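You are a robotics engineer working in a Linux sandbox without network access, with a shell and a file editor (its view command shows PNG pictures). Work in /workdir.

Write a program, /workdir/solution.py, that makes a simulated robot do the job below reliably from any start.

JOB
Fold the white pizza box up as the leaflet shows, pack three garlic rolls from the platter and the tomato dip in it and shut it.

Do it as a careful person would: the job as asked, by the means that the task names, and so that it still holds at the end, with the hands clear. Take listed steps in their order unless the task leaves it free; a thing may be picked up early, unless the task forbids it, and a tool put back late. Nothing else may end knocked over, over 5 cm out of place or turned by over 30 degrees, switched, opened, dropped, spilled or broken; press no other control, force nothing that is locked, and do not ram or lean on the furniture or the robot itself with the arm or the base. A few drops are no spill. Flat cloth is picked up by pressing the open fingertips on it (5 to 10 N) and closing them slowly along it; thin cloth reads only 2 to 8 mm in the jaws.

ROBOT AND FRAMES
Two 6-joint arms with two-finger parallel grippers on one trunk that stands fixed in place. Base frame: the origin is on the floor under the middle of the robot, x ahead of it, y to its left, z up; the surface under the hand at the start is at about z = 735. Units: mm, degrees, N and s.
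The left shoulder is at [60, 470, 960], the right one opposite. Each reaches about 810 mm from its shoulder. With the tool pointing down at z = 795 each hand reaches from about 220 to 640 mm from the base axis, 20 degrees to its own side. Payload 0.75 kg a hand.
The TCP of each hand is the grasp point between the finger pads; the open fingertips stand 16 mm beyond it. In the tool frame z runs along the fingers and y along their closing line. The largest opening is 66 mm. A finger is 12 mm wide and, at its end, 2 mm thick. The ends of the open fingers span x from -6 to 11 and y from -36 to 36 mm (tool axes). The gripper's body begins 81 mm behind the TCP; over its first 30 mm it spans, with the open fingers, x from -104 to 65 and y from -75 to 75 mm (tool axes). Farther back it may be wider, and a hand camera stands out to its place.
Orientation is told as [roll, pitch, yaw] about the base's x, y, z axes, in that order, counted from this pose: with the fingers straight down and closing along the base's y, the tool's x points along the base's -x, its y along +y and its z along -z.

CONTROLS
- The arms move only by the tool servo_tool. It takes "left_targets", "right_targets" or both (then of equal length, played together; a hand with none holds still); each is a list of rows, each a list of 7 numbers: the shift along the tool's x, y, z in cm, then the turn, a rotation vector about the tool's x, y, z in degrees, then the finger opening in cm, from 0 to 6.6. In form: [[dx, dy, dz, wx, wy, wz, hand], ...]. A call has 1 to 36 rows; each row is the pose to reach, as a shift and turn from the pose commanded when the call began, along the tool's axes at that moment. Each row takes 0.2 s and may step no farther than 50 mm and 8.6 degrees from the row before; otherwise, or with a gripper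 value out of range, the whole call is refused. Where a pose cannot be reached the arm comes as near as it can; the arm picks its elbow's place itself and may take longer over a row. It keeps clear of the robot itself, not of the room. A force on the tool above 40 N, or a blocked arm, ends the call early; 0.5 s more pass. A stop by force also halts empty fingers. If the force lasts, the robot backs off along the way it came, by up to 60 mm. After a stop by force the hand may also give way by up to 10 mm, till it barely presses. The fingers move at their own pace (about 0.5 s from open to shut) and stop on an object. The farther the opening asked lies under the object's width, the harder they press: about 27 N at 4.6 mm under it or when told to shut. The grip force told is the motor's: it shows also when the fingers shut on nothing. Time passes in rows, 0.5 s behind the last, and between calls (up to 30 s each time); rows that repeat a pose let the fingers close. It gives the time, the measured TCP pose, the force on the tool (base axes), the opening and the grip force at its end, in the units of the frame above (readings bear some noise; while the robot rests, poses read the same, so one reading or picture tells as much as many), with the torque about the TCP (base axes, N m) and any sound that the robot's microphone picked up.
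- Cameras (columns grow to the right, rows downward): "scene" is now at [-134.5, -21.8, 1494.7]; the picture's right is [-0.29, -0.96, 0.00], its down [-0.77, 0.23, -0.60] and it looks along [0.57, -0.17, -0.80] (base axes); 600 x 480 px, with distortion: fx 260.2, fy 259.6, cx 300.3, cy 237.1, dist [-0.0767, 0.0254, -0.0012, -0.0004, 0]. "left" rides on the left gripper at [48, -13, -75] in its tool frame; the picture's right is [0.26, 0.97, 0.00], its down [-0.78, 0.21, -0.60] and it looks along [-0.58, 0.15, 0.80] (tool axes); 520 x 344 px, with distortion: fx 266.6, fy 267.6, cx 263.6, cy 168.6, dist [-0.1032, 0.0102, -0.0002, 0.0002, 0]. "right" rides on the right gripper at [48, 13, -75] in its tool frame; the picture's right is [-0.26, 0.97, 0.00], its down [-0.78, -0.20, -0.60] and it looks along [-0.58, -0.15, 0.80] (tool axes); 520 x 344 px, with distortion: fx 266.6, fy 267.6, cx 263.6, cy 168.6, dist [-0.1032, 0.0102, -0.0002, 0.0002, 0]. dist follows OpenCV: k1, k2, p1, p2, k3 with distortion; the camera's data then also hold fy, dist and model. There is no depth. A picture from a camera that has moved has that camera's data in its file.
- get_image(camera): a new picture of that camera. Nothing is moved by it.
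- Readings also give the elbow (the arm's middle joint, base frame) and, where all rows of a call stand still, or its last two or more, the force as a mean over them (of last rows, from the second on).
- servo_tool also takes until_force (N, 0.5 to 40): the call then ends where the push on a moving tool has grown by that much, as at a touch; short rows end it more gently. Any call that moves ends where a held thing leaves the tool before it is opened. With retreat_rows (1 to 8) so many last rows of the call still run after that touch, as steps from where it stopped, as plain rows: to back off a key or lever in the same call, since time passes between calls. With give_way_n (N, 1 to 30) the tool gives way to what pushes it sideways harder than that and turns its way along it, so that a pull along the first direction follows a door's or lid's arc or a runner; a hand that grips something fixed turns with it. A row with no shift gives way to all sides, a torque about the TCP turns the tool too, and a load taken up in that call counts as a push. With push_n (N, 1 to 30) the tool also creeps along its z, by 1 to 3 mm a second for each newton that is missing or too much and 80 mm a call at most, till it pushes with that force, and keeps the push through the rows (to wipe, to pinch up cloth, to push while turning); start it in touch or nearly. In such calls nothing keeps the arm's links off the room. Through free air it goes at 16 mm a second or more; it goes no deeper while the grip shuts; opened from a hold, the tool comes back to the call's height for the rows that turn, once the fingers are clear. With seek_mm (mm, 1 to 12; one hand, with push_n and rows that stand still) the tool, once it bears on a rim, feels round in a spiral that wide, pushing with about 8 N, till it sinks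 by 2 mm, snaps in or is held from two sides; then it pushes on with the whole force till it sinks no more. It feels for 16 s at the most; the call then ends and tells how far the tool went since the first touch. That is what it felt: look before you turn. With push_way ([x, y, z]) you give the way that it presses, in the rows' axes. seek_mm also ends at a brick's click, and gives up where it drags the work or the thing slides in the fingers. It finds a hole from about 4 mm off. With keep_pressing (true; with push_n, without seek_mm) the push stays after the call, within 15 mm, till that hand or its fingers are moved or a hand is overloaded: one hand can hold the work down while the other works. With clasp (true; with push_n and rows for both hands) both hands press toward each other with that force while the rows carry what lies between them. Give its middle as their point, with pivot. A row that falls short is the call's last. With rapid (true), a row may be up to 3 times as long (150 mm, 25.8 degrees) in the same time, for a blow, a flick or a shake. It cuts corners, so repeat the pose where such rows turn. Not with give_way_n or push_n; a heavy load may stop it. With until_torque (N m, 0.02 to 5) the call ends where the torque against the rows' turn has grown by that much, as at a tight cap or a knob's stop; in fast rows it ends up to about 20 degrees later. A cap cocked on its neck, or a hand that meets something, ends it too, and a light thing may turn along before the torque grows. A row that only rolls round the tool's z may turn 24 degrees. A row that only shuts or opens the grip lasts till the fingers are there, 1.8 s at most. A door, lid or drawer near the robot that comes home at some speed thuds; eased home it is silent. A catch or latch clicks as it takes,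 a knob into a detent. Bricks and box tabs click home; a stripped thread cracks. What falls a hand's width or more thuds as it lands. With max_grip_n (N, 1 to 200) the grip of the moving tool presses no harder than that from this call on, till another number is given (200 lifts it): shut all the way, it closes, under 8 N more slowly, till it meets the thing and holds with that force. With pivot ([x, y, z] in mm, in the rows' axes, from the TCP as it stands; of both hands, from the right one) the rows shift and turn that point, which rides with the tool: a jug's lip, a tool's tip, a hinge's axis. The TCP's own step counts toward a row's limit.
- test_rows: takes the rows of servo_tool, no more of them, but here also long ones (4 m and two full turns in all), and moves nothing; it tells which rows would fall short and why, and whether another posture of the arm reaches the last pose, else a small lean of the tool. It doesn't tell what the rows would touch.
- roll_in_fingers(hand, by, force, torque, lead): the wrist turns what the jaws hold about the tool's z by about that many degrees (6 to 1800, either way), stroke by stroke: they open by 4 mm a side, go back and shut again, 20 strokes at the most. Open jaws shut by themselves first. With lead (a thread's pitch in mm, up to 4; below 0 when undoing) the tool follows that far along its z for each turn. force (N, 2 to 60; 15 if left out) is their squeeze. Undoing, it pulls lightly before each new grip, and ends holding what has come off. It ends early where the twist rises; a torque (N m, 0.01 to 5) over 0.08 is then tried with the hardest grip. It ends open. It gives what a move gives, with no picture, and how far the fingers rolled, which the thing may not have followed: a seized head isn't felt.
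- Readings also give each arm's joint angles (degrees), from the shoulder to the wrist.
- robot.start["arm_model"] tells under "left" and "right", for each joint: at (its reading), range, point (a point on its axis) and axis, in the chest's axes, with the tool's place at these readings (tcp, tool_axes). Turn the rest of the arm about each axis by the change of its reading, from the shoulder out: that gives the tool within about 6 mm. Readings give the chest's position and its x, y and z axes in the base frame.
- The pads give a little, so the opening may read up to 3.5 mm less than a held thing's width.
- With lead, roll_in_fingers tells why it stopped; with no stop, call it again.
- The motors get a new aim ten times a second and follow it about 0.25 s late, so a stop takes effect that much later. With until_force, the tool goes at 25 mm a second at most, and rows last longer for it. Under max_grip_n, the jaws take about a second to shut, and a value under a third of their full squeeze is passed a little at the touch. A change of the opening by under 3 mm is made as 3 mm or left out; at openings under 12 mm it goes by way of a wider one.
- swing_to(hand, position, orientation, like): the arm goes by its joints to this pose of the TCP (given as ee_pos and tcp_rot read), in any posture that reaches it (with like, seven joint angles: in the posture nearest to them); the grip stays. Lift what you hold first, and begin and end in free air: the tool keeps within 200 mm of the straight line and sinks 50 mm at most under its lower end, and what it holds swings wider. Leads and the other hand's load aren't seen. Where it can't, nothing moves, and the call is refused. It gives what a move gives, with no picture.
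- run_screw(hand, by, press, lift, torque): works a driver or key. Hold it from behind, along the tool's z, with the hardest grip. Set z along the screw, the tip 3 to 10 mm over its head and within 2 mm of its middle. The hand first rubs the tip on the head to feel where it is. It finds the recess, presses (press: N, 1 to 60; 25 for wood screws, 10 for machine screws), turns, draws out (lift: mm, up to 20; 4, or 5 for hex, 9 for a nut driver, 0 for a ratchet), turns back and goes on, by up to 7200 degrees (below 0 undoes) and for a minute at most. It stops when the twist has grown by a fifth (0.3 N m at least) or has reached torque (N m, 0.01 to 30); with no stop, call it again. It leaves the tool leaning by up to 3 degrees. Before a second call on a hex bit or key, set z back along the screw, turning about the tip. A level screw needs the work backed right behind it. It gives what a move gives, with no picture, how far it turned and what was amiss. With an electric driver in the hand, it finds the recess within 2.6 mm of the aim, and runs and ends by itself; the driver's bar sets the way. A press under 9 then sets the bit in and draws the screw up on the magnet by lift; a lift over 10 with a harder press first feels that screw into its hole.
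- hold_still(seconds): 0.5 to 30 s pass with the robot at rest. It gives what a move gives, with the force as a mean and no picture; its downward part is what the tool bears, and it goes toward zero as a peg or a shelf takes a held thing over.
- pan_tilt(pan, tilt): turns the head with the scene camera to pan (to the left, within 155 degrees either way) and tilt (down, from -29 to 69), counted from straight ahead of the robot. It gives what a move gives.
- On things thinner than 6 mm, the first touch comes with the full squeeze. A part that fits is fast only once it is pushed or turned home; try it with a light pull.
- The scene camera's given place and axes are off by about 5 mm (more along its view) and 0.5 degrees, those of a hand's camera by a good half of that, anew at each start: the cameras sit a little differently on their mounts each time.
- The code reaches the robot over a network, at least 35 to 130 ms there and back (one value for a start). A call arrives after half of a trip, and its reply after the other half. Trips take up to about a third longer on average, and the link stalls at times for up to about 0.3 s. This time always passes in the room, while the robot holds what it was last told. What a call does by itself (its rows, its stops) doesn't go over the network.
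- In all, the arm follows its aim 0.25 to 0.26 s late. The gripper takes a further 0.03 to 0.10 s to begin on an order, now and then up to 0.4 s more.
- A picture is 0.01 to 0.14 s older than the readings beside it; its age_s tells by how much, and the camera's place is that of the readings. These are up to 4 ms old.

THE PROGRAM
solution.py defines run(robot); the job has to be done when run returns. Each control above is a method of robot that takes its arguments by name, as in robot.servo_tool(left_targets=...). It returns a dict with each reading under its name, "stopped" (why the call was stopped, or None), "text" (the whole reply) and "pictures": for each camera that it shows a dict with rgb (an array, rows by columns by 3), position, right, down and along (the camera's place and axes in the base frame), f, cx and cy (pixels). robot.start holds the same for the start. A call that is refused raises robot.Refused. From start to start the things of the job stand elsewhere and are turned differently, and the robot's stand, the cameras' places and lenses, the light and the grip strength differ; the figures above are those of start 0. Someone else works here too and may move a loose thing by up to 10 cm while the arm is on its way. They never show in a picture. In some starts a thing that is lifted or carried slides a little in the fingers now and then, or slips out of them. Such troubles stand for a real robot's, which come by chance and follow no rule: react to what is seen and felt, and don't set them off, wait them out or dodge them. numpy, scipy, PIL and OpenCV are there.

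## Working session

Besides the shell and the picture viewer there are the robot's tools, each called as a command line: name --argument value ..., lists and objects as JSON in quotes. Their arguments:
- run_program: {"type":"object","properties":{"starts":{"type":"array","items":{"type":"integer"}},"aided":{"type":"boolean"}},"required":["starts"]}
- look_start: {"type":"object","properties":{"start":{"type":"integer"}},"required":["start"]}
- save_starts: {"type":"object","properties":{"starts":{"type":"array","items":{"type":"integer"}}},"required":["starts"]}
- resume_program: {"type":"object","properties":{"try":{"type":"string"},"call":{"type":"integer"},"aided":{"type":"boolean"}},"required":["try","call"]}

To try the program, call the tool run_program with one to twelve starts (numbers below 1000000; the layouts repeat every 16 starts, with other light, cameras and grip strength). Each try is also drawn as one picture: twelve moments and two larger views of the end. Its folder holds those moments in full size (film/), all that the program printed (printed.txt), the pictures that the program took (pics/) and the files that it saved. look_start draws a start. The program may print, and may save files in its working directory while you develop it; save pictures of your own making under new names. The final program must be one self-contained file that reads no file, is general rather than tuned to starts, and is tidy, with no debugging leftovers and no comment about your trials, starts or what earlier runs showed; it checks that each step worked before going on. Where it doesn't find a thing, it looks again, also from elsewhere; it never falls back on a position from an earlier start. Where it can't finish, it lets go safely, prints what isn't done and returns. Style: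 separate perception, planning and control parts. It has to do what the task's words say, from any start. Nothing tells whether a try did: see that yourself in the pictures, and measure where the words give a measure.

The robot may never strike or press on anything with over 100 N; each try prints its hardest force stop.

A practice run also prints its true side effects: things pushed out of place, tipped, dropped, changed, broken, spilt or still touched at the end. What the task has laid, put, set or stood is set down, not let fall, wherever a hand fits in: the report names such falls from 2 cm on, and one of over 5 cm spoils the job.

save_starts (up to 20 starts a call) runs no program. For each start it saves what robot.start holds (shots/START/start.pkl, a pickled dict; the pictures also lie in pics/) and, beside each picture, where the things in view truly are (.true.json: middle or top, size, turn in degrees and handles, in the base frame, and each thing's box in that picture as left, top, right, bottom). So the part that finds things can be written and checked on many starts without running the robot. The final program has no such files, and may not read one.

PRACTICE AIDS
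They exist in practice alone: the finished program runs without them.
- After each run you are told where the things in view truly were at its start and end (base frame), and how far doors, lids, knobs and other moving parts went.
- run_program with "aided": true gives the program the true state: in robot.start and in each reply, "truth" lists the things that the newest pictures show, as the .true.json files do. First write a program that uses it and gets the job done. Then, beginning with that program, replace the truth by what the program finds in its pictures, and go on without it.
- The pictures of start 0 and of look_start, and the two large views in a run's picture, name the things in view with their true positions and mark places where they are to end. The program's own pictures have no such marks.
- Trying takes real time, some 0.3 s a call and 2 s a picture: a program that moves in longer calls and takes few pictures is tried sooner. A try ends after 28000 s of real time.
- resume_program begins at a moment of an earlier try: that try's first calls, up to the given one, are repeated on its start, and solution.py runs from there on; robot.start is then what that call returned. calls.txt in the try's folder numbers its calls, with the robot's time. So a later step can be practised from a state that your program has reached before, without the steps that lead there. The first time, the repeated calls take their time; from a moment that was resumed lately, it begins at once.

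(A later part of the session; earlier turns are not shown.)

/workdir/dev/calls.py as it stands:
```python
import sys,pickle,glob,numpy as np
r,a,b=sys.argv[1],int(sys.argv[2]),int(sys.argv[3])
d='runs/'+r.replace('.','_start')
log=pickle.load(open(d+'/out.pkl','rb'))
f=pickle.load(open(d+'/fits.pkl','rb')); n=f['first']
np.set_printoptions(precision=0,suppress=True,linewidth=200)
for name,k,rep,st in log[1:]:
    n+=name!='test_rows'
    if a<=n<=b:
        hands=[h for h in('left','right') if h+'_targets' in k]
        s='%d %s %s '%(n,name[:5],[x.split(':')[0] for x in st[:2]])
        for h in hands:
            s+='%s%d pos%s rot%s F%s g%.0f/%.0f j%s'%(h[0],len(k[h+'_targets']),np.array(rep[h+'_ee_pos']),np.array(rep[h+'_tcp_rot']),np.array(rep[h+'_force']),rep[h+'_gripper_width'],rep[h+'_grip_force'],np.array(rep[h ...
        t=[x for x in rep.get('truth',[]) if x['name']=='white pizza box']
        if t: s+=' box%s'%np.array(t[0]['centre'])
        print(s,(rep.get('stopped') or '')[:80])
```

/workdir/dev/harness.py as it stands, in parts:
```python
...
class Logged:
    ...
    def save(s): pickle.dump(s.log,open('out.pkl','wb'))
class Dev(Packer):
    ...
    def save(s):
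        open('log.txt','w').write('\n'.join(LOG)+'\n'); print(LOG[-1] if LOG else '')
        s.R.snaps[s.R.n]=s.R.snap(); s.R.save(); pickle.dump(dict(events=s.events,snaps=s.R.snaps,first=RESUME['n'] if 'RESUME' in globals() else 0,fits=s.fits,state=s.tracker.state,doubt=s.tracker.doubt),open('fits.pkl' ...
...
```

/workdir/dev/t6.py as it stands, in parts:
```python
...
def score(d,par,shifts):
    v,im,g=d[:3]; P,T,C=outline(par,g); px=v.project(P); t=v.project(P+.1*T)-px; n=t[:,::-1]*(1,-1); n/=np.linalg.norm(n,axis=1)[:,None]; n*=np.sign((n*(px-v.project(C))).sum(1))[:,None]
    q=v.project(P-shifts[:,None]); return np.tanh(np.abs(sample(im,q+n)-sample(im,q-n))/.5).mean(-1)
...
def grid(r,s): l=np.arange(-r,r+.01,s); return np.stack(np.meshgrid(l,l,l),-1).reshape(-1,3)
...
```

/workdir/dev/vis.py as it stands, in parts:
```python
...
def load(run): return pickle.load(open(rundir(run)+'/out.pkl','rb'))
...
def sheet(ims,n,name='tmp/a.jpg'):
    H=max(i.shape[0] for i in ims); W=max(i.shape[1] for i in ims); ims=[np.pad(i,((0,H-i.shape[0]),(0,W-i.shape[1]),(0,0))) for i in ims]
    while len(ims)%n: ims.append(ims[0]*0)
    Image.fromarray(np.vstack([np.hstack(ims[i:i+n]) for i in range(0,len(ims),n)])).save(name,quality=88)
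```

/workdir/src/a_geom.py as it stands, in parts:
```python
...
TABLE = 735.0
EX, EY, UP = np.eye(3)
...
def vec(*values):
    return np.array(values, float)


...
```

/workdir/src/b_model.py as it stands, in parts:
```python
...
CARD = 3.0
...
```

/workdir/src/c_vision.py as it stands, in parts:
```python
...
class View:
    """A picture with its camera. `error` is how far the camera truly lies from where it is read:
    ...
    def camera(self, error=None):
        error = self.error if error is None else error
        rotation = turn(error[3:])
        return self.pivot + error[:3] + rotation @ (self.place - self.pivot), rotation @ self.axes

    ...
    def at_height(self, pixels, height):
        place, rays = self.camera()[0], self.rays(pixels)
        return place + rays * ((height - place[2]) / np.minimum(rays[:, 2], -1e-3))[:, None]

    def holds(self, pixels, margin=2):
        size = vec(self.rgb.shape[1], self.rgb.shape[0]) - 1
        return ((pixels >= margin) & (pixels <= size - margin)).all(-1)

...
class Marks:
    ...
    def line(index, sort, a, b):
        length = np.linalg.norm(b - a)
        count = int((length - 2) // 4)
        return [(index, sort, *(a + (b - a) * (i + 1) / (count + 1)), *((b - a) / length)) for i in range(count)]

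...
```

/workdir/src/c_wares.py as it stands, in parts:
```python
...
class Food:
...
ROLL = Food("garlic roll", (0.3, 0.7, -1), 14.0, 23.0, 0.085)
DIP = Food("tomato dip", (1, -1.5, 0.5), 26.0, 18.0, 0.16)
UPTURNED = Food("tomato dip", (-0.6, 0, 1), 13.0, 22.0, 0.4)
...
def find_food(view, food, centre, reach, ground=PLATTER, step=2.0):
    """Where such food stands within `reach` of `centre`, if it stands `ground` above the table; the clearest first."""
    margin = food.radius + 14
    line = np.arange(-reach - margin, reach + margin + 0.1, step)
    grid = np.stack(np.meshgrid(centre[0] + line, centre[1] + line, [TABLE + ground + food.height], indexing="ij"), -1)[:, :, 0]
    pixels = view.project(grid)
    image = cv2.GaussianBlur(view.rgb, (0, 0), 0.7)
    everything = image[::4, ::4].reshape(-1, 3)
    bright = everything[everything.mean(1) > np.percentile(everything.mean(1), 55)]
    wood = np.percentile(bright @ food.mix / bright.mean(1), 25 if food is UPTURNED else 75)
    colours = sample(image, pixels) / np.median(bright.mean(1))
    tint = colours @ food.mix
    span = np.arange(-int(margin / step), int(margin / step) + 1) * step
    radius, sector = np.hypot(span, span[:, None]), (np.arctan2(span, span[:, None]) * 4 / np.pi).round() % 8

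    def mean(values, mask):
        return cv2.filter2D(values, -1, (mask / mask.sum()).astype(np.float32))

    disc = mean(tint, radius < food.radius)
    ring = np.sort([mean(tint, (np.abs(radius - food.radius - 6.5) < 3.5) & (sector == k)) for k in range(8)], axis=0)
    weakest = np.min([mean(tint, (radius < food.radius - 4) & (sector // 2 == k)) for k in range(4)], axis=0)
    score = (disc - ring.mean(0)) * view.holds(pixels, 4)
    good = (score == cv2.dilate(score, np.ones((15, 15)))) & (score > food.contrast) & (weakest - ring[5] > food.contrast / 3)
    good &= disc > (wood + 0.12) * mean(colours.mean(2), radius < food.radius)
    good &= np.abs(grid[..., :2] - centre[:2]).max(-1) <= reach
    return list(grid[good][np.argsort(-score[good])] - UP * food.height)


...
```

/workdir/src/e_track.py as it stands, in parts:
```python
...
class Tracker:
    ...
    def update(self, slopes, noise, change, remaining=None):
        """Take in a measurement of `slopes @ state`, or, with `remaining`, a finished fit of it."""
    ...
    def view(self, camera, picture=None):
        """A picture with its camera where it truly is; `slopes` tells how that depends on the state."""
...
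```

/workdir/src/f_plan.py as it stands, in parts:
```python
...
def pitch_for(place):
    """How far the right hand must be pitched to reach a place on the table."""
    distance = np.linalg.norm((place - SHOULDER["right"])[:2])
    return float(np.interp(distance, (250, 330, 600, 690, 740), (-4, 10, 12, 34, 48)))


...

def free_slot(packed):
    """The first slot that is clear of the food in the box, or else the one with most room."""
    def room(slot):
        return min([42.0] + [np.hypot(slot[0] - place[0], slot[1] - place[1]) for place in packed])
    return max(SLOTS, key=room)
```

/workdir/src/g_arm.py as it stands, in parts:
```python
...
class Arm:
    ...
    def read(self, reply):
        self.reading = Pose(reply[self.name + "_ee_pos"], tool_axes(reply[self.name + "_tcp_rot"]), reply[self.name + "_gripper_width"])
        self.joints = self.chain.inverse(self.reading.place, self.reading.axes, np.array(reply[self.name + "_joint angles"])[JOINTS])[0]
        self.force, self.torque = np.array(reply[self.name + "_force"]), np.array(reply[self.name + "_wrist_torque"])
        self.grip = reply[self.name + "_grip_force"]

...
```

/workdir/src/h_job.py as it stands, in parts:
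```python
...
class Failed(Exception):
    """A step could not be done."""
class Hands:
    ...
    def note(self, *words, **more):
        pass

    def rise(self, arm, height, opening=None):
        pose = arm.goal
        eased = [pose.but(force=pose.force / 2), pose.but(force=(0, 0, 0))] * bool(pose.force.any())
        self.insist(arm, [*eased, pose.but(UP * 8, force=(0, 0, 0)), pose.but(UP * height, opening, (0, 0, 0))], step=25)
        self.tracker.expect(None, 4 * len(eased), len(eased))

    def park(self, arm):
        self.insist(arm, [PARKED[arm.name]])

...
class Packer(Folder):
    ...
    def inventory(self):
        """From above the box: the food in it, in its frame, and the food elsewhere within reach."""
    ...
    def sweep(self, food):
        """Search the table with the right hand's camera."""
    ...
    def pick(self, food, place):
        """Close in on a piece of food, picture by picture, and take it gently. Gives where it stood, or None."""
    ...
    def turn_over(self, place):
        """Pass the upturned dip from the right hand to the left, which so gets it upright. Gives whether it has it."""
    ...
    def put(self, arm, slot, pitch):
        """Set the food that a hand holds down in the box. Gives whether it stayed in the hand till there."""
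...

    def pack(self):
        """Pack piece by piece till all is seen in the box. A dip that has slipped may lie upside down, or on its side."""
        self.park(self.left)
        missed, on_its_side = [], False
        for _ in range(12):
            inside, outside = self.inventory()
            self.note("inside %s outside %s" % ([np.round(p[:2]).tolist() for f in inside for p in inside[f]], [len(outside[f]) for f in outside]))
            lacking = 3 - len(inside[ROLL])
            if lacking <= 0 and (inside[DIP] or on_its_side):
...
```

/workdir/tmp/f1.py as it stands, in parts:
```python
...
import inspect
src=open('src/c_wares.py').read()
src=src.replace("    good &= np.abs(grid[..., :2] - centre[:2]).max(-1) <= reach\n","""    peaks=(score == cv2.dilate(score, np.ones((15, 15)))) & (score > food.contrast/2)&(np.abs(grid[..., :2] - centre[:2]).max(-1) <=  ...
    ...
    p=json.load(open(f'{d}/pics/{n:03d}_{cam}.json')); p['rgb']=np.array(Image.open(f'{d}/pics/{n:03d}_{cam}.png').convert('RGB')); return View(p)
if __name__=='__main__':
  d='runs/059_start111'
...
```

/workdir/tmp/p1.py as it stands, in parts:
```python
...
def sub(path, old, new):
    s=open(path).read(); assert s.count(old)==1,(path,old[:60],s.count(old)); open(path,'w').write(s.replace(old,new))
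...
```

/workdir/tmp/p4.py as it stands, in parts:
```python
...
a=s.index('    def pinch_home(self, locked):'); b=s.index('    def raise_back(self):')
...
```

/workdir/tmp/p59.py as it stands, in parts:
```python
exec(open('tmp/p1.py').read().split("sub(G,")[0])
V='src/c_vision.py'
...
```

```bash
cd /workdir && cat dev/vis.py dev/offline.py dev/resume2.py mk.sh dev/strip.py; cat src/e_track.py
```

```text
import sys,pickle,json,glob,time
for f in sorted(glob.glob("src/*.py"))+["dev/harness.py"]: exec(compile(open(f).read(),f,"exec"))
from PIL import Image
def rundir(run): return (glob.glob('runs/'+run.replace('.','_start')) or sorted(glob.glob(f'runs/{run}*')))[-1]
def load(run): return pickle.load(open(rundir(run)+'/out.pkl','rb'))
def draw(view,box,s=1.5,txt='',crop=None,flip=False):
    im=(255*(view.rgb/255)**.75).astype(np.uint8); im=cv2.resize(im,None,fx=s,fy=s,interpolation=cv2.INTER_CUBIC)
    if box is not None:
        S=Sight(box,view); uv=(view.project(S.points)+.5)*s-.5
        for m,c in((S.outline,(255,0,0)),(S.dark,(0,200,0)),(S.rim,(0,80,255))):
            for u,v in uv[m]:
                if abs(u)<5000 and abs(v)<5000: cv2.circle(im,(int(u*16),int(v*16)),14,c,-1,cv2.LINE_AA,4)
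    if crop: im=np.ascontiguousarray(im[int(crop[1]*s):int(crop[3]*s),int(crop[0]*s):int(crop[2]*s)])
    if flip: im=np.ascontiguousarray(im[::-1,::-1])
    cv2.putText(im,txt,(3,14),0,.5,(255,255,0)); return im
def sheet(ims,n,name='tmp/a.jpg'):
    H=max(i.shape[0] for i in ims); W=max(i.shape[1] for i in ims); ims=[np.pad(i,((0,H-i.shape[0]),(0,W-i.shape[1]),(0,0))) for i in ims]
    while len(ims)%n: ims.append(ims[0]*0)
    Image.fromarray(np.vstack([np.hstack(ims[i:i+n]) for i in range(0,len(ims),n)])).save(name,quality=88)
# offline.py RUN: follow the box through the saved pictures of a stripped run
exec(open('dev/vis.py').read())
def setup(run):
    d=rundir(run); N=int(d.split('start')[1]); st=pickle.load(open(f'shots/{N}/start.pkl','rb'))
    M=Motion(None,st); T=Tracker(None,M.arms); mount={}
    for h in HANDS:
        T.see_fingers(h,st['pictures'][h]); v=View(st['pictures'][h]); r=M.arms[h].reading
        mount[h]=(r.axes.T@(v.place-r.place),r.axes.T@v.axes)
    def picture(n,cam='left'):
        p=json.load(open(f'{d}/pics/{n:03d}_{cam}.json')); p['rgb']=np.array(Image.open(f'{d}/pics/{n:03d}_{cam}.png').convert('RGB'))
        if cam!='scene':
            v=View(p); ax=Rotation.from_matrix(v.axes@mount[cam][1].T).as_matrix(); pl=v.place-ax@mount[cam][0]; a=M.arms[cam]
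            a.reading=Pose(pl,ax,66); a.joints=a.chain.inverse(pl,ax,a.joints)[0]; a.goal=a.pose
        class R:
            def get_image(s,camera): return dict(pictures={camera:p})
        T.robot=R(); return p
    M.arms['right'].joints=M.arms['right'].joints_for(PARKED['right'])[0]
    return d,st,M,T,picture
# resume2.py 052.105:256 : a RESUME block for a stripped run, from its pictures
exec(open('dev/offline.py').read())
run,n=sys.argv[1].split(':'); n=int(n)
end,pre,post={'052.97':((409,186,13),(267,270,275),295),'052.105':((418,205,6),(245,252,260,264),284)}[run]
d,st,M,T,picture=setup(run)
t=true_box(json.load(open(f'shots/{run[4:]}/pics/000_scene.true.json'))['things']); T.expect(Box(t.x,t.y,t.yaw)); T.find(168,st['pictures']['scene'])
for cam in HANDS:
    for k in sorted(int(f.split('/')[-1][:3]) for f in glob.glob(d+f'/pics/*_{cam}.png'))[1:3]:
        picture(k,cam); print('#',k,cam,T.look(cam,reach=60),fmt(T.box))
M.arms['right'].joints=M.arms['right'].joints_for(PARKED['right'])[0]
T.expect(Box(*end).but({**{k:89 for k in PANELS if 'side' in k or k.endswith(' ear')},'inner':12}),30,5)
for k in pre:
    picture(k); print('#',k,T.look('left',{'inner':6,'near side':3,'far side':3},reach=18),fmt(T.box)); T.expect(None,3,1)
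T.expect(T.box.but({'front':50,'top':47,'inner':16}),2,1); picture(post); print('#',T.look('left',{"front": 18, "top": 15, "inner": 10}),fmt(T.box))
R=dict(state=T.state.tolist(),doubt=T.doubt.tolist(),angles={k:float(v) for k,v in T.angles.items()},n=n,model=json.loads(json.dumps(st['arm_model'],default=lambda a:a.tolist())))
print('RESUME=',repr(R))
# sh mk.sh START|RUN:CALL|- xN : solution.py = src + harness + experiment, then a dry run
s=$1; shift; cat src/*.py dev/harness.py $(for x in "$@"; do echo dev/$x.py; done) > solution.py
case $s in *:*) python3 dev/resume.py $s >> solution.py;; esac
[ "$s" = "-" ] || python3 dev/dry2.py $s
import glob,re
s=''.join(open(f).read() for f in sorted(glob.glob('src/*.py')))
s=s.replace('    def note(self, *words, **more):\n        pass\n\n','')
s=re.sub(r'^ *self\.note\(.*\n','',s,flags=re.M)
compile(s,'solution.py','exec'); assert 'note(' not in s
open('solution.py','w').write(s); print(len(s.split('\n')),'lines')


# ----------------------------------------------------------------------------------------------
# Perception: one running estimate of the box, of the cameras' mounts and of the arms' errors
# ----------------------------------------------------------------------------------------------

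class Tracker:
    """A Kalman filter over the box's place, the scene camera's mount, and for each arm its joint
    offsets, the shift of its base and its camera's mount."""
    PART = {"scene": slice(3, 9), "left": slice(9, 24), "right": slice(24, 39)}
    HAND_SPREAD = vec(0.8, 0.8, 0.8, 2.5, 2, 2.5, 4, 4, 3, 3, 2, 3.3, 0.3, 0.3, 0.3)
    SCENE_SPREAD = vec(4, 4, 7, 0.5, 0.5, 0.5)
    NOISE = np.diag(vec(0.01, 0.01, 0.01, 0.8, 0.8, 0.8, 0.2, 0.2, 0.2) ** 2)

    def __init__(self, robot, arms):
        self.robot, self.arms = robot, arms
        self.state = np.zeros(39)
        self.doubt = np.diag(np.r_[300, 300, 90, self.SCENE_SPREAD, self.HAND_SPREAD, self.HAND_SPREAD] ** 2)
        self.angles = {name: 0.0 for name in PANELS}

    @property
    def box(self):
        return Box(*self.state[:3], self.angles)

    def expect(self, box=None, shift=0.0, yaw=0.0):
        """The box has been handled: it should now be as given, give or take."""
        if box is not None:
            self.state[:3], self.angles = (box.x, box.y, box.yaw), dict(box.angles)
        self.doubt[:3, :3] += np.diag(vec(shift, shift, yaw) ** 2)

    def update(self, slopes, noise, change, remaining=None):
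        """Take in a measurement of `slopes @ state`, or, with `remaining`, a finished fit of it."""
        expected = slopes @ self.doubt @ slopes.T + noise
        gain = self.doubt @ slopes.T @ np.linalg.inv(expected)
        self.state = self.state + gain @ change
        self.doubt = self.doubt - gain @ (expected if remaining is None else expected - remaining) @ gain.T
        for name, arm in self.arms.items():
            part = self.state[self.PART[name]]
            arm.calibrate(part[:6], part[6:9])

    def see_fingers(self, name, picture):
        """Find a hand camera's mount from a picture of its open fingers."""
        hand = self.arms[name].reading
        view = View(picture)
        shift, contrast = camera_shift(view, hand)
        if contrast > 0.4:
            lever = TIP - hand.axes.T @ (view.place - hand.place)
            slopes = np.zeros((3, 39))
            slopes[:, self.PART[name]][:, 9:] = np.c_[np.eye(3), -np.radians(cross_matrix(lever))]
            self.update(slopes, np.diag(vec(0.5, 0.4, 0.8) ** 2), shift - slopes @ self.state)
        return contrast > 0.4

    def view(self, camera, picture=None):
        """A picture with its camera where it truly is; `slopes` tells how that depends on the state."""
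        picture = picture or self.robot.get_image(camera=camera)["pictures"][camera]
        view, part = View(picture), self.state[self.PART[camera]]
        if camera == "scene":
            slopes = block_diag(view.axes, view.axes)
            view.error = slopes @ part
        else:
            arm = self.arms[camera]
            read, true = arm.reading, arm.pose
            rotation = true.axes @ turn(part[12:]) @ read.axes.T
            lever = view.place - read.place
            place = true.place + true.axes @ (read.axes.T @ lever + part[9:12])
            view.pivot = read.place
            view.error = np.r_[place - read.place - rotation @ lever, turn_of(rotation)]
            jacobian = arm.chain.jacobian(arm.joints + arm.offsets)[2]
            slopes = np.block([[np.radians(jacobian[:3]), np.eye(3), true.axes, np.radians(cross_matrix(lever)) @ true.axes],
                               [jacobian[3:], np.zeros((3, 6)), true.axes]])
        view.slopes = np.zeros((9, 39))
        view.slopes[:3, :3], view.slopes[3:, self.PART[camera]] = np.eye(3), slopes
        return view

    def classified(self, camera, samples=None, picture=None):
        """A view with card, table and robot told apart. `samples` are points about the box."""
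        view, fingers, arms = self.view(camera, picture), [], []
        for name, arm in self.arms.items():
            if name == camera:
                fingers = finger_lumps(arm.pose, arm.reading.opening > arm.goal.opening + 20)
            else:
                arms += arm_lumps(arm.pose, arm.chain.forward(arm.joints)[2][1:5])
        view.classify(Sight(self.box, view).points if samples is None else samples, fingers, arms)
        return view

    def fit(self, view, box, creases, start):
        """Fit the box as expected to a view: first roughly, then with the doubtful creases searched one by one."""
        expected = view.error.copy()
        known = box, expected, view.slopes @ self.doubt @ view.slopes.T + self.NOISE, {**slack_creases(box), **creases}
        start = Fit(view, *known, start, (12, 8, 5)).box
        for name, spread in creases.items():
            if spread > 4:
                start = search_angle(start.but({name: box.angles[name]}), view, name, spread)
        fit = Fit(view, *known, start, (8, 5, 3, 3))
        view.error = expected
        return fit

    def take(self, view, fit):
        """Take a fit in if it is good."""
        if not fit.good:
            return False
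        self.update(view.slopes, self.NOISE, fit.change, fit.covariance[:9, :9])
        self.angles = dict(fit.box.angles)
        return True

    def look(self, camera, creases=None, reach=0, otherwise=None):
        """Bring the estimate up to date with a picture. `creases` names the angles in doubt, with their spread;
        `otherwise` gives the angles of another way that things may have gone."""
        view, fits = self.classified(camera), []
        for box in (self.box, self.box.but(otherwise)) if otherwise else (self.box,):
            fits.append(self.fit(view, box, creases or {}, box))
            if reach and fits[-1].share < 0.8:
                start = search_pose(box, view, reach, max(reach / 8, 4), np.arange(-(reach // 9), reach // 9 + 1) * 3)
                fits.append(self.fit(view, box, creases or {}, start))
        return self.take(view, max(fits, key=lambda fit: fit.count * fit.share ** 2))

    def find(self, reach=112, picture=None):
        """Search the table for the box with the scene camera, about where it was last known."""
        box = self.box
        view = self.classified("scene", table_grid((box.x, box.y), reach + 60), picture)
        coarse = search_pose(box, view, reach, 14, range(-48, 49, 6))
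        start = search_pose(coarse, view, 16, 4, range(-6, 7, 2))
        known = self.state.copy(), self.doubt.copy()
        self.expect(start, 60, 20)
        if self.take(view, self.fit(view, self.box, {}, start)):
            return True
        self.state, self.doubt = known
        return False
```

```bash
cd /workdir && cat > tmp/f2.py <<'E'
exec(open('dev/vis.py').read())
src=open('src/c_wares.py').read()
src=src.replace("    good &= np.abs(grid[..., :2] - centre[:2]).max(-1) <= reach\n","""    peaks=(score == cv2.dilate(score, np.ones((15, 15)))) & (score > food.contrast*.6)&(np.abs(grid[..., :2] - centre[:2]).max(-1) <= reach)
    lum=mean(colours.mean(2), radius < food.radius)
    return [dict(p=grid[i,j],px=pixels[i,j],score=score[i,j],weak=(weakest-ring[5])[i,j],tint=disc[i,j]/lum[i,j],wood=wood,lum=lum[i,j],good=good[i,j]) for i,j in zip(*np.nonzero(peaks))]
""")
exec(src)
def pic(f):
    p=json.load(open(f[:-4]+'.json')); p['rgb']=np.array(Image.open(f).convert('RGB')); return View(p)
def job(f):
    v=pic(f); out=[]
    for nm,food in (('roll',ROLL),('dip',DIP),('up',UPTURNED)):
        for where,args in (('in',(vec(420,-20,735),74,CARD)),('out',(vec(500,-250,735),330))):
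            if nm=='up' and where=='in': continue
            for r in find_food(v,food,*args):
                x,y,_=r['p']
                if where=='out' and not ((abs(y+20)>105 or not 260<x<525) and 200<np.hypot(x-60,y+470)<760 and x>215): continue
                u,w=r['px'].round().astype(int); pad=np.pad(v.rgb,((30,30),(30,30),(0,0)))
                r.update(f=f,food=nm,where=where,crop=pad[w+10:w+50,u+10:u+50].astype(np.uint8)); out.append(r)
    return out
if __name__=='__main__':
    import multiprocessing as mp
    fs=[f for r in ('044','045','047','052','059') for f in sorted(glob.glob(f'runs/{r}_*/pics/*_scene.png')) if int(f.split('/')[-1][:3])>400]
    print(len(fs))
    with mp.Pool(8) as P: res=sum(P.map(job,fs),[])
    pickle.dump(res,open('tmp/peaks.pkl','wb')); print(len(res))
E
nproc; time python3 tmp/f2.py
```

```text
2
264
3646
real	0m58.934s
user	1m51.791s
sys	0m3.661s
```

```bash
cd /workdir && cat > tmp/f3.py <<'E'
import pickle,numpy as np,cv2
from PIL import Image
res=pickle.load(open('tmp/peaks.pkl','rb'))
C={'roll':.085,'dip':.16,'up':.4}
W=420
ims=[]
for food in ('roll','dip','up'):
  for where in ('in','out'):
    im=np.full((W,W,3),255,np.uint8)
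    R=[r for r in res if r['food']==food and r['where']==where]
    sx={'roll':.6,'dip':1.0,'up':1.2}[food]
    for r in R:
        x=int(r['score']/sx*W); y=int(W-(r['tint']-r['wood']+.2)/ (0.7 if food=='roll' else 1.4)*W)
        c=(0,150,0) if r['good'] else (255,0,0) if r['weak']>C[food]/3 and r['score']>C[food] else (150,150,150)
        cv2.circle(im,(x,y),2,c,-1)
    for t in (0,.12):
        y=int(W-(t+.2)/(0.7 if food=='roll' else 1.4)*W); cv2.line(im,(0,y),(W,y),(0,0,255))
    x=int(C[food]/sx*W); cv2.line(im,(x,0),(x,W),(0,0,255)); cv2.rectangle(im,(0,0),(W-1,W-1),(0,0,0))
    cv2.putText(im,f'{food} {where} n={len(R)}',(150,14),0,.5,(0,0,0)); ims.append(im)
Image.fromarray(np.vstack([np.hstack(ims[0::2]),np.hstack(ims[1::2])])).save('tmp/a.jpg',quality=90)
E
python3 tmp/f3.py
```

```text
(no output)
```

View /workdir/tmp/a.jpg

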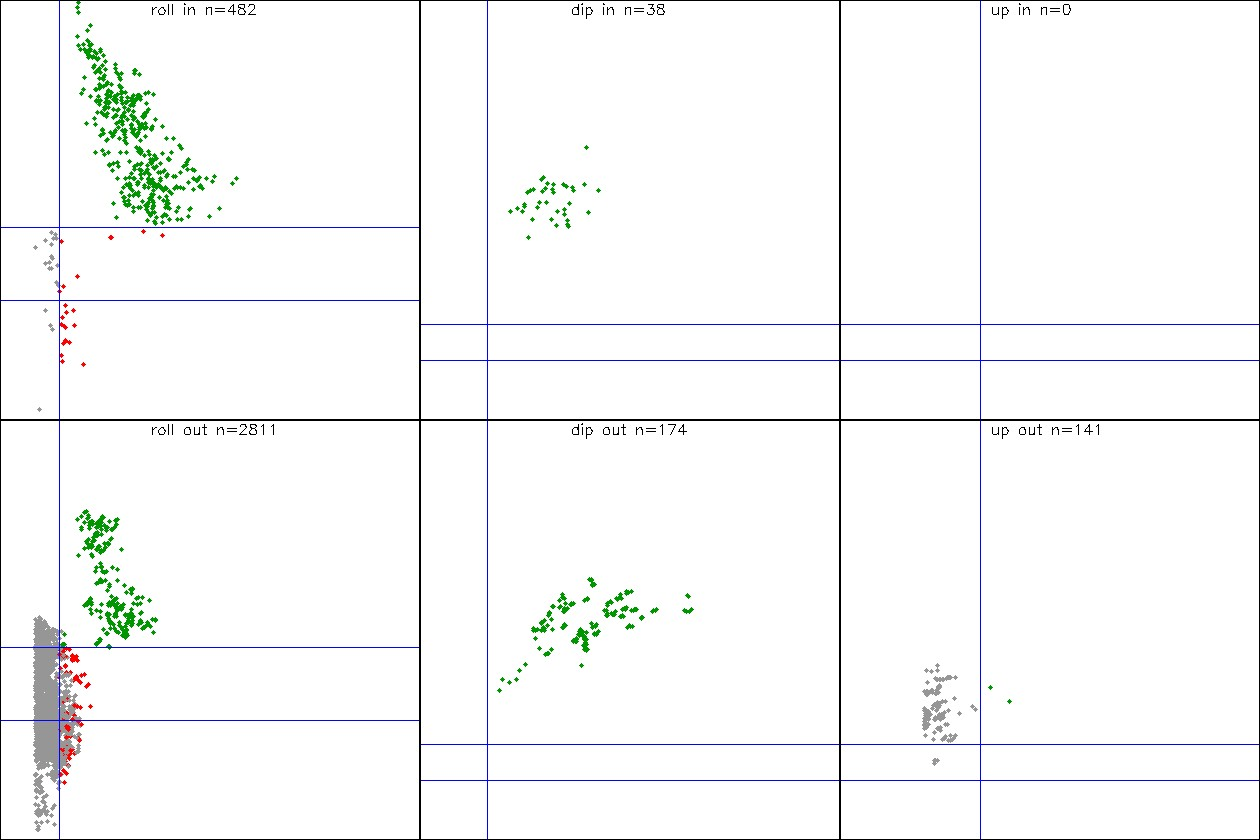

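```bash
cd /workdir && cat > tmp/f4.py <<'E'
import pickle,numpy as np,cv2
from PIL import Image
res=pickle.load(open('tmp/peaks.pkl','rb'))
R=[r for r in res if r['food']=='roll' and r['score']>.085 and r['weak']>.085/3]
for r in R: r['m']=r['score']+r['weak']+(r['tint']-r['wood'])
R.sort(key=lambda r:r['m'])
R=[r for r in R if .17<r['m']<.40]
print(len(R))
ims=[]
for r in R[:132]:
    im=cv2.resize(r['crop'],(100,100),interpolation=cv2.INTER_CUBIC); im=np.pad(im,((0,26),(0,4),(0,0)))
    cv2.putText(im,'%.2f %s %s'%(r['m'],r['where'][0],'G' if r['good'] else ''),(1,110),0,.38,(255,255,0))
    cv2.putText(im,'%.0f %.0f %.0f'%(r['score']*100,r['weak']*100,100*(r['tint']-r['wood'])),(1,123),0,.38,(255,255,255)); ims.append(im)
n=12
while len(ims)%n: ims.append(ims[0]*0)
Image.fromarray(np.vstack([np.hstack(ims[i:i+n]) for i in range(0,len(ims),n)])).save('tmp/a.jpg',quality=88)
E
python3 tmp/f4.py
```

```text
67
```

View /workdir/tmp/a.jpg

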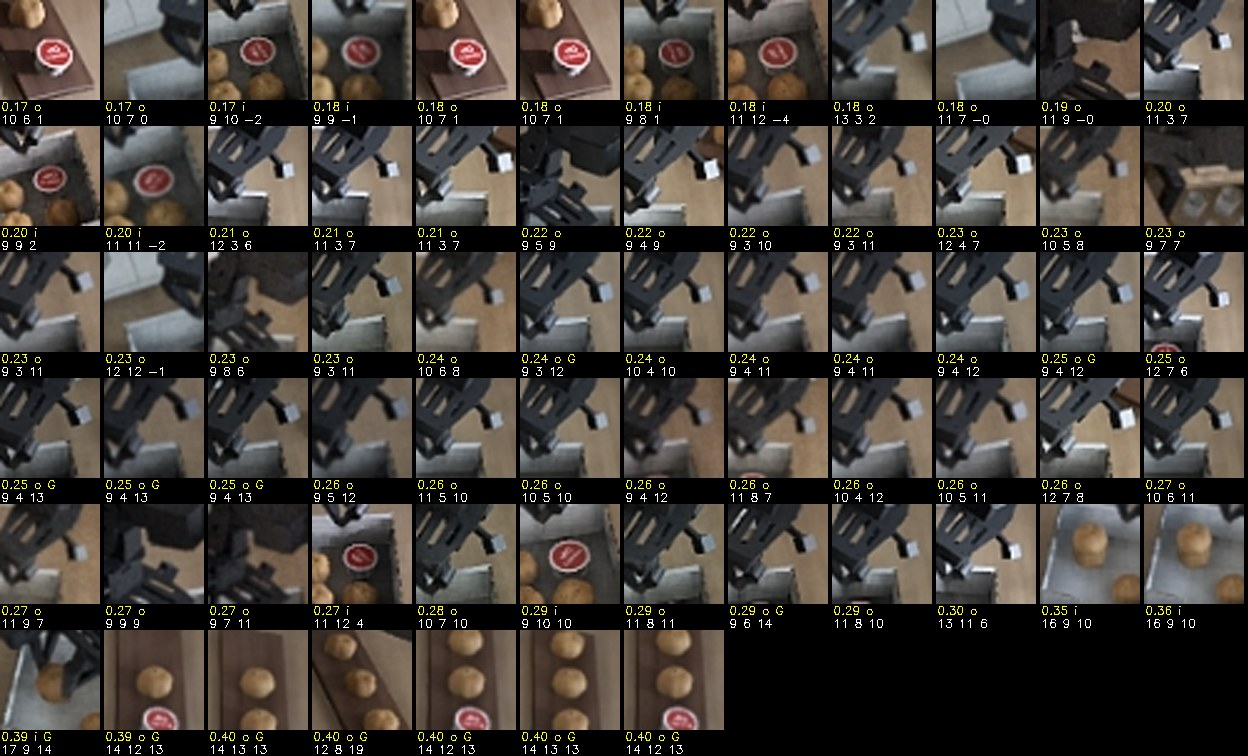

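```bash
cd /workdir && cat > tmp/f5.py <<'E'
exec(open('tmp/f2.py').read().split('def job')[0])
def job(f):
    v=pic(f); out=[]
    place=v.camera()[0]
    c=v.at_height(np.array([263.,200.]),TABLE+20)[0]
    if c[1]>-130: return out
    for nm,food in (('roll',ROLL),('dip',DIP),('up',UPTURNED)):
            for r in find_food(v,food,c,130):
                x,y,_=r['p']
                if not ((abs(y+20)>105 or not 260<x<525) and 200<np.hypot(x-60,y+470)<760 and x>215): continue
                u,w=r['px'].round().astype(int); pad=np.pad(v.rgb,((70,70),(70,70),(0,0)))
                r.update(f=f,food=nm,where='hand',crop=cv2.resize(pad[w:w+140,u:u+140].astype(np.uint8),(70,70),interpolation=cv2.INTER_AREA)); out.append(r)
    return out
if __name__=='__main__':
    import multiprocessing as mp
    fs=[]
    for r in ('044','045','047','052','059'):
        for d in sorted(glob.glob(f'runs/{r}_*')):
            sc=[int(f.split('/')[-1][:3]) for f in glob.glob(d+'/pics/*_scene.png') if int(f.split('/')[-1][:3])>400]
            if sc: fs+=[f for f in sorted(glob.glob(d+'/pics/*_right.png')) if int(f.split('/')[-1][:3])>min(sc)]
    print(len(fs))
    with mp.Pool(2) as P: res=sum(P.map(job,fs),[])
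    pickle.dump(res,open('tmp/peaks_hand.pkl','wb')); print(len(res))
E
time python3 tmp/f5.py
cat > tmp/f6.py <<'E'
import pickle,numpy as np,cv2
from PIL import Image
res=pickle.load(open('tmp/peaks_hand.pkl','rb'))
C={'roll':.085,'dip':.16,'up':.4}
ims=[]
for food in C:
  R=[r for r in res if r['food']==food and r['score']>C[food] and r['weak']>C[food]/3]
  for r in R: r['m']=r['score']+r['weak']+(r['tint']-r['wood'])
  R.sort(key=lambda r:r['m']); print(food,len(R),np.round([r['m'] for r in R][:80],2))
  R=[r for r in R if r['m']>.2][:{'roll':48,'dip':12,'up':24}[food]]
  for r in R:
    im=cv2.resize(r['crop'],(100,100),interpolation=cv2.INTER_CUBIC); im=np.pad(im,((0,26),(0,4),(0,0)))
    cv2.putText(im,'%.2f %s %s'%(r['m'],food,'G' if r['good'] else ''),(1,110),0,.38,(255,255,0))
    cv2.putText(im,'%.0f %.0f %.0f'%(r['score']*100,r['weak']*100,100*(r['tint']-r['wood'])),(1,123),0,.38,(255,255,255)); ims.append(im)
n=12
while len(ims)%n: ims.append(ims[0]*0)
Image.fromarray(np.vstack([np.hstack(ims[i:i+n]) for i in range(0,len(ims),n)])).save('tmp/a.jpg',quality=88)
E
python3 tmp/f6.py
```

```text
725
2168
roll 374 [0.02 0.04 0.04 0.07 0.07 0.07 0.07 0.07 0.07 0.07 0.07 0.08 0.08 0.08
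 0.08 0.09 0.09 0.09 0.09 0.09 0.09 0.1  0.1  0.1  0.1  0.1  0.1  0.1
 0.1  0.1  0.1  0.1  0.11 0.11 0.11 0.11 0.11 0.11 0.11 0.11 0.11 0.11
 0.12 0.12 0.12 0.12 0.12 0.12 0.12 0.12 0.12 0.12 0.12 0.12 0.12 0.12
 0.12 0.13 0.13 0.13 0.13 0.13 0.13 0.13 0.13 0.13 0.13 0.14 0.14 0.14
 0.14 0.14 0.14 0.14 0.14 0.14 0.14 0.14 0.14 0.14]
dip 129 [0.57 0.71 0.75 0.76 0.82 0.86 0.89 0.91 1.01 1.13 1.16 1.32 1.34 1.35
 1.38 1.38 1.39 1.39 1.42 1.43 1.43 1.44 1.47 1.47 1.48 1.5  1.51 1.52
 1.53 1.54 1.54 1.54 1.55 1.55 1.56 1.56 1.56 1.56 1.56 1.57 1.58 1.62
 1.62 1.63 1.64 1.65 1.65 1.66 1.66 1.66 1.67 1.67 1.67 1.68 1.68 1.68
 1.69 1.69 1.69 1.69 1.71 1.71 1.72 1.72 1.72 1.73 1.73 1.73 1.73 1.74
 1.75 1.75 1.76 1.77 1.77 1.77 1.77 1.78 1.78 1.79]
up 18 [0.88 0.93 1.01 1.05 1.07 1.09 1.1  1.1  1.12 1.13 1.14 1.15 1.16 1.19
 1.19 1.2  1.2  1.23]
real	0m21.662s
user	0m40.251s
sys	0m0.760s
```

View /workdir/tmp/a.jpg

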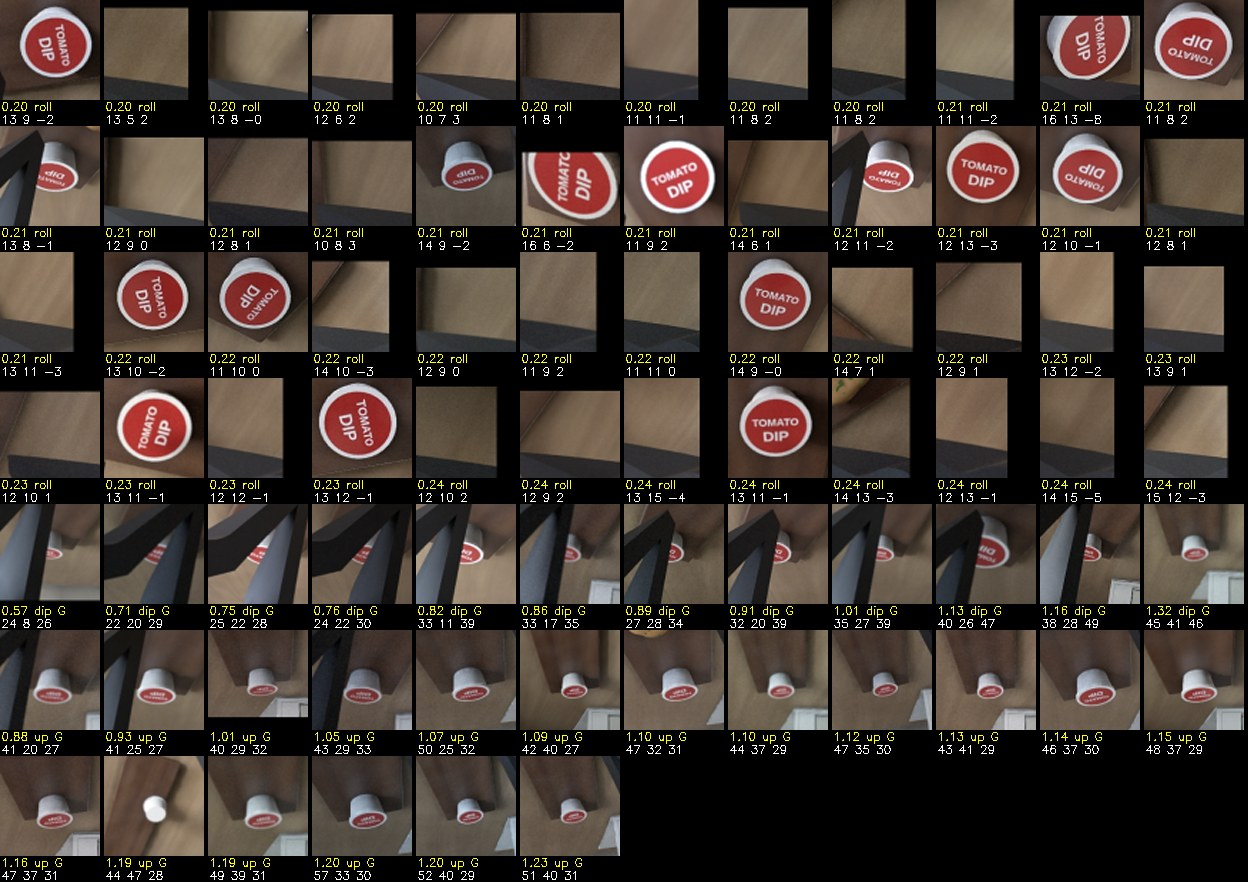

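```bash
cd /workdir && cat > tmp/f7.py <<'E'
import pickle,numpy as np
for fn in ('tmp/peaks_hand.pkl','tmp/peaks.pkl'):
  res=pickle.load(open(fn,'rb'))
  R=[r for r in res if r['food']=='roll' and r['score']>.085 and r['weak']>.085/3]
  for r in R: r['t']=r['tint']-r['wood']; r['m']=r['score']+r['weak']+r['t']
  print(fn)
  print(' t of m>.33:',np.round(sorted(r['t'] for r in R if r['m']>.33)[:30],2))
  print(' m of t>.05:',np.round(sorted(r['m'] for r in R if r['t']>.05)[:60],2))
  print(' m top of t<.05:',np.round(sorted(r['m'] for r in R if r['t']<.05)[-10:],2))
E
python3 tmp/f7.py
```

```text
tmp/peaks_hand.pkl
 t of m>.33: [0.12 0.13 0.14 0.14 0.15 0.15 0.15 0.15 0.15 0.15 0.15 0.16 0.16 0.16
 0.16 0.16 0.16 0.16 0.16 0.16 0.16 0.16 0.16 0.16 0.17 0.17 0.17 0.17
 0.17 0.17]
 m of t>.05: [0.31 0.31 0.35 0.37 0.44 0.53 0.55 0.57 0.6  0.6  0.61 0.64 0.65 0.66
 0.66 0.66 0.66 0.67 0.67 0.67 0.67 0.68 0.68 0.69 0.69 0.69 0.69 0.69
 0.69 0.69 0.69 0.69 0.7  0.7  0.7  0.7  0.7  0.7  0.7  0.71 0.71 0.71
 0.71 0.71 0.71 0.71 0.71 0.71 0.71 0.71 0.71 0.71 0.72 0.72 0.72 0.72
 0.72 0.72 0.72 0.72]
 m top of t<.05: [0.26 0.26 0.26 0.26 0.27 0.29 0.29 0.29 0.31 0.31]
tmp/peaks.pkl
 t of m>.33: [0.1  0.1  0.11 0.11 0.11 0.12 0.12 0.12 0.13 0.13 0.13 0.13 0.13 0.13
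 0.13 0.13 0.13 0.13 0.13 0.13 0.14 0.14 0.14 0.14 0.14 0.14 0.14 0.14
 0.14 0.14]
 m of t>.05: [0.2  0.21 0.21 0.21 0.22 0.22 0.22 0.22 0.23 0.23 0.23 0.23 0.23 0.23
 0.24 0.24 0.24 0.24 0.24 0.24 0.25 0.25 0.25 0.25 0.25 0.26 0.26 0.26
 0.26 0.26 0.26 0.26 0.26 0.27 0.27 0.27 0.27 0.28 0.29 0.29 0.29 0.29
 0.3  0.35 0.36 0.39 0.39 0.4  0.4  0.4  0.4  0.4  0.4  0.4  0.4  0.41
 0.41 0.42 0.42 0.42]
 m top of t<.05: [0.18 0.18 0.18 0.18 0.18 0.19 0.2  0.2  0.23 0.27]
```

```bash
cd /workdir && python3 - <<'E'
import json,glob,collections
for n in range(16):
    t=json.load(open(f'shots/{n}/pics/000_scene.true.json'))['things']
    print(n,dict(collections.Counter(x['name'] for x in t if 'pizza' not in x['name'])))
E
python3 dev/calls.py 059.121 296 372 2>&1 | cut -c1-210 | head -90
```

```text
0 {'garlic roll': 3, 'tomato dip': 1, 'platter': 1}
1 {'garlic roll': 3, 'tomato dip': 1, 'platter': 1}
2 {'garlic roll': 3, 'tomato dip': 1, 'platter': 1}
3 {'garlic roll': 3, 'tomato dip': 1}
4 {'garlic roll': 3, 'tomato dip': 1, 'platter': 1}
5 {'garlic roll': 3, 'tomato dip': 1, 'platter': 1}
6 {'garlic roll': 3, 'tomato dip': 1, 'platter': 1}
7 {'garlic roll': 3, 'tomato dip': 1}
8 {'garlic roll': 3, 'tomato dip': 1, 'platter': 1}
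9 {'garlic roll': 3, 'tomato dip': 1}
10 {'garlic roll': 3, 'tomato dip': 1, 'platter': 1}
11 {'garlic roll': 3, 'tomato dip': 1, 'platter': 1}
12 {'garlic roll': 3, 'tomato dip': 1, 'platter': 1}
13 {'garlic roll': 3, 'tomato dip': 1}
14 {'garlic roll': 3, 'tomato dip': 1, 'platter': 1}
15 {'garlic roll': 3, 'tomato dip': 1, 'platter': 1}
Traceback (most recent call last):
  File "/workdir/dev/calls.py", line 4, in <module>
    log=pickle.load(open(d+'/out.pkl','rb'))
                    ~~~~^^^^^^^^^^^^^^^^^^^
FileNotFoundError: [Errno 2] No such file or directory: 'runs/059_start121/out.pkl'
```

```bash
cd /workdir && cat > tmp/p60.py <<'E'
exec(open('tmp/p1.py').read().split("sub(G,")[0])
W='src/c_wares.py'
sub(W,'''    score = (disc - ring.mean(0)) * view.holds(pixels, 4)
    good = (score == cv2.dilate(score, np.ones((15, 15)))) & (score > food.contrast) & (weakest - ring[5] > food.contrast / 3)
    good &= disc > (wood + 0.12) * mean(colours.mean(2), radius < food.radius)
    good &= np.abs(grid[..., :2] - centre[:2]).max(-1) <= reach
    return list(grid[good][np.argsort(-score[good])] - UP * food.height)
''','''    contrast, fullness = (disc - ring.mean(0)) * view.holds(pixels, 4), weakest - ring[5]
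    colour = disc / np.maximum(mean(colours.mean(2), radius < food.radius), 0.01) - wood
    clearness = contrast + fullness + colour
    good = (contrast == cv2.dilate(contrast, np.ones((15, 15)))) & (np.abs(grid[..., :2] - centre[:2]).max(-1) <= reach)
    good &= (contrast > food.contrast) & (fullness > food.contrast / 3) & (colour > 0.05) & (clearness > 0.33)
    return list(grid[good][np.argsort(-clearness[good])] - UP * food.height)
''')
sub(F,'''def free_slot(packed):
    """The first slot that is clear of the food in the box, or else the one with most room."""
    def room(slot):
        return min([42.0] + [np.hypot(slot[0] - place[0], slot[1] - place[1]) for place in packed])
''','''def free_slot(seen, used):
    """The first slot that has not been used and is clear of the food seen in the box, or else the one with most room."""
    def room(slot):
        return min([22.0 if slot in used else 42.0] + [np.hypot(slot[0] - place[0], slot[1] - place[1]) for place in seen])
''')
s=open(H).read()
a=s.index('    def pack(self):'); b=s.index('\n\n# ------',a)
s=s[:a]+'''    def next_piece(self, inside, outside, missed, packed):
        """The kind and place of the piece to pack next; None if all have been seen in the box or set down in it."""
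        for kinds, count in ((ROLL,), 3), ((DIP, UPTURNED), 1):
            lacking = count - len(inside[kinds[0]])
            if lacking <= 0:
                continue
            for food in kinds:
                untried = [place for place in outside[food] if all(np.linalg.norm(place - other) > 20 for other in missed)]
                places = untried or self.sweep(food)
                if places:
                    return food, max(places[:lacking], key=lambda place: place[0])
            if sum(food in kinds for food in packed) < count:
                raise Failed(f"no further {kinds[0].name} was found")
        return None

    def pack(self):
        """Pack piece by piece, with a count before each. A dip that has slipped may lie upside down, or on its side."""
        self.park(self.left)
        missed, packed = [], {}
        for _ in range(12):
            inside, outside = self.inventory()
            self.note("inside %s outside %s" % ([np.round(p[:2]).tolist() for f in inside for p in inside[f]], [len(outside[f]) for f in outside]))
            piece = self.next_piece(inside, outside, missed, packed.values())
            if piece is None:
                self.park(self.right)
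                return
            food, guess = piece
            place = self.pick(food, guess)
            if place is None:
                missed.append(guess)
                self.rise(self.right, 90)
                continue
            slot = x, y, heading = free_slot(inside[ROLL] + inside[DIP], packed)
            if food is UPTURNED and self.turn_over(place):
                down = self.put(self.left, (x, y, heading - 180), 22)
                self.park(self.left)
            else:
                pitch = pitch_for(place)
                down = self.put(self.right, slot, max(pitch - 16, min(pitch + 8, 12)))
            if down:
                packed[slot] = food
        raise Failed("the food could not all be packed")
'''+s[b:]
open(H,'w').write(s)
E
python3 tmp/p60.py && sed -n 296,375p runs/059_start121/calls.txt | cut -c1-200; ls runs/059_start121/pics | grep png | tr '\n' ' '
```

```text
296 547.7 s servo_tool
297 549.8 s servo_tool
298 551.4 s servo_tool
299 553.1 s servo_tool
300 555.6 s servo_tool
301 557.6 s servo_tool
302 559.6 s servo_tool
303 559.7 s get_image
304 561.7 s servo_tool
305 562.5 s servo_tool
306 564.5 s servo_tool
307 566.1 s servo_tool
308 567.9 s servo_tool
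309 570.3 s servo_tool
310 572.2 s servo_tool
311 574.5 s servo_tool
312 576.5 s servo_tool
313 579.1 s servo_tool
314 579.2 s get_image
315 581.3 s servo_tool
316 582.1 s servo_tool
317 584.1 s servo_tool
318 585.8 s servo_tool
319 588.3 s servo_tool
320 590.4 s servo_tool
321 592.6 s servo_tool
322 592.6 s get_image
323 594.9 s servo_tool
324 595.7 s servo_tool
325 597.7 s servo_tool
326 599.3 s servo_tool
327 601.8 s servo_tool
328 603.8 s servo_tool
329 606.0 s servo_tool
330 606.1 s get_image
331 608.3 s servo_tool
332 609.1 s servo_tool
333 611.1 s servo_tool
334 612.7 s servo_tool
335 615.3 s servo_tool
336 617.3 s servo_tool
337 619.5 s servo_tool
338 619.6 s get_image
339 621.7 s servo_tool
340 622.5 s servo_tool
341 624.5 s servo_tool
342 626.1 s servo_tool
343 628.8 s servo_tool
344 630.8 s servo_tool
345 633.0 s servo_tool
346 633.1 s get_image
347 635.3 s servo_tool
348 636.1 s servo_tool
349 638.1 s servo_tool
350 639.7 s servo_tool
351 642.2 s servo_tool
352 644.5 s servo_tool
353 646.3 s servo_tool
354 648.4 s servo_tool
355 651.6 s servo_tool
356 651.7 s get_image
357 653.8 s servo_tool
358 654.6 s servo_tool
359 656.8 s servo_tool
360 658.4 s servo_tool
361 660.6 s servo_tool
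362 662.4 s servo_tool
363 664.2 s servo_tool
364 666.3 s servo_tool
365 669.5 s servo_tool
366 669.6 s get_image
367 671.8 s servo_tool
368 673.6 s servo_tool
369 674.8 s servo_tool
370 675.8 s servo_tool
000_left.png 000_right.png 000_scene.png 002_left.png 005_left.png 008_right.png 011_right.png 013_left.png 014_right.png 025_left.png 027_left.png 028_right.png 038_left.png 042_left.png 056_left.png 069_left.png 082_left.png 086_left.png 099_left.png 111_left.png 123_left.png 127_left.png 132_left.png 155_left.png 157_left.png 170_left.png 176_left.png 190_left.png 203_left.png 215_left.png 228_left.png 231_left.png 235_left.png 244_left.png 252_left.png 261_left.png 264_left.png 266_right.png 272_left.png 292_left.png 329_left.png 337_left.png 339_left.png 348_left.png 360_left.png 368_left.png 377_left.png 385_left.png 394_left.png 404_left.png 415_left.png 
```

```bash
cd /workdir && python3 - <<'E'
exec(open('dev/vis.py').read())
d='runs/059_start121'
ims=[]
for n in (329,337,339,348,360,368,377,385,394,404,415):
    im=np.array(Image.open(f'{d}/pics/{n:03d}_left.png').convert('RGB')); im=(255*(im/255)**.75).astype(np.uint8); cv2.putText(im,str(n),(3,14),0,.5,(255,255,0)); ims.append(im)
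sheet(ims,3)
E
cat runs/059_start121/printed.txt; sed -n 270,296p runs/059_start121/calls.txt | tr '\n' ';'
```

```text
Stopped: the near wing would not bend. Not done: crease the wings and the flap; raise the back wall and the lid; pack the rolls and the dip; shut the lid.
270 497.7 s servo_tool;271 499.3 s servo_tool;272 500.9 s servo_tool;273 502.5 s servo_tool;274 504.1 s servo_tool;275 505.7 s servo_tool;276 506.9 s servo_tool;277 508.7 s servo_tool;278 511.9 s servo_tool;279 513.5 s servo_tool;280 514.4 s servo_tool;281 516.2 s servo_tool;282 518.4 s servo_tool;283 522.2 s servo_tool;284 525.0 s servo_tool;285 525.1 s get_image;286 529.0 s servo_tool;287 529.8 s servo_tool;288 532.7 s servo_tool;289 535.7 s servo_tool;290 537.9 s servo_tool;291 541.1 s servo_tool;292 541.2 s get_image;293 545.2 s servo_tool;294 545.3 s get_image;295 546.9 s servo_tool;296 547.7 s servo_tool;
```

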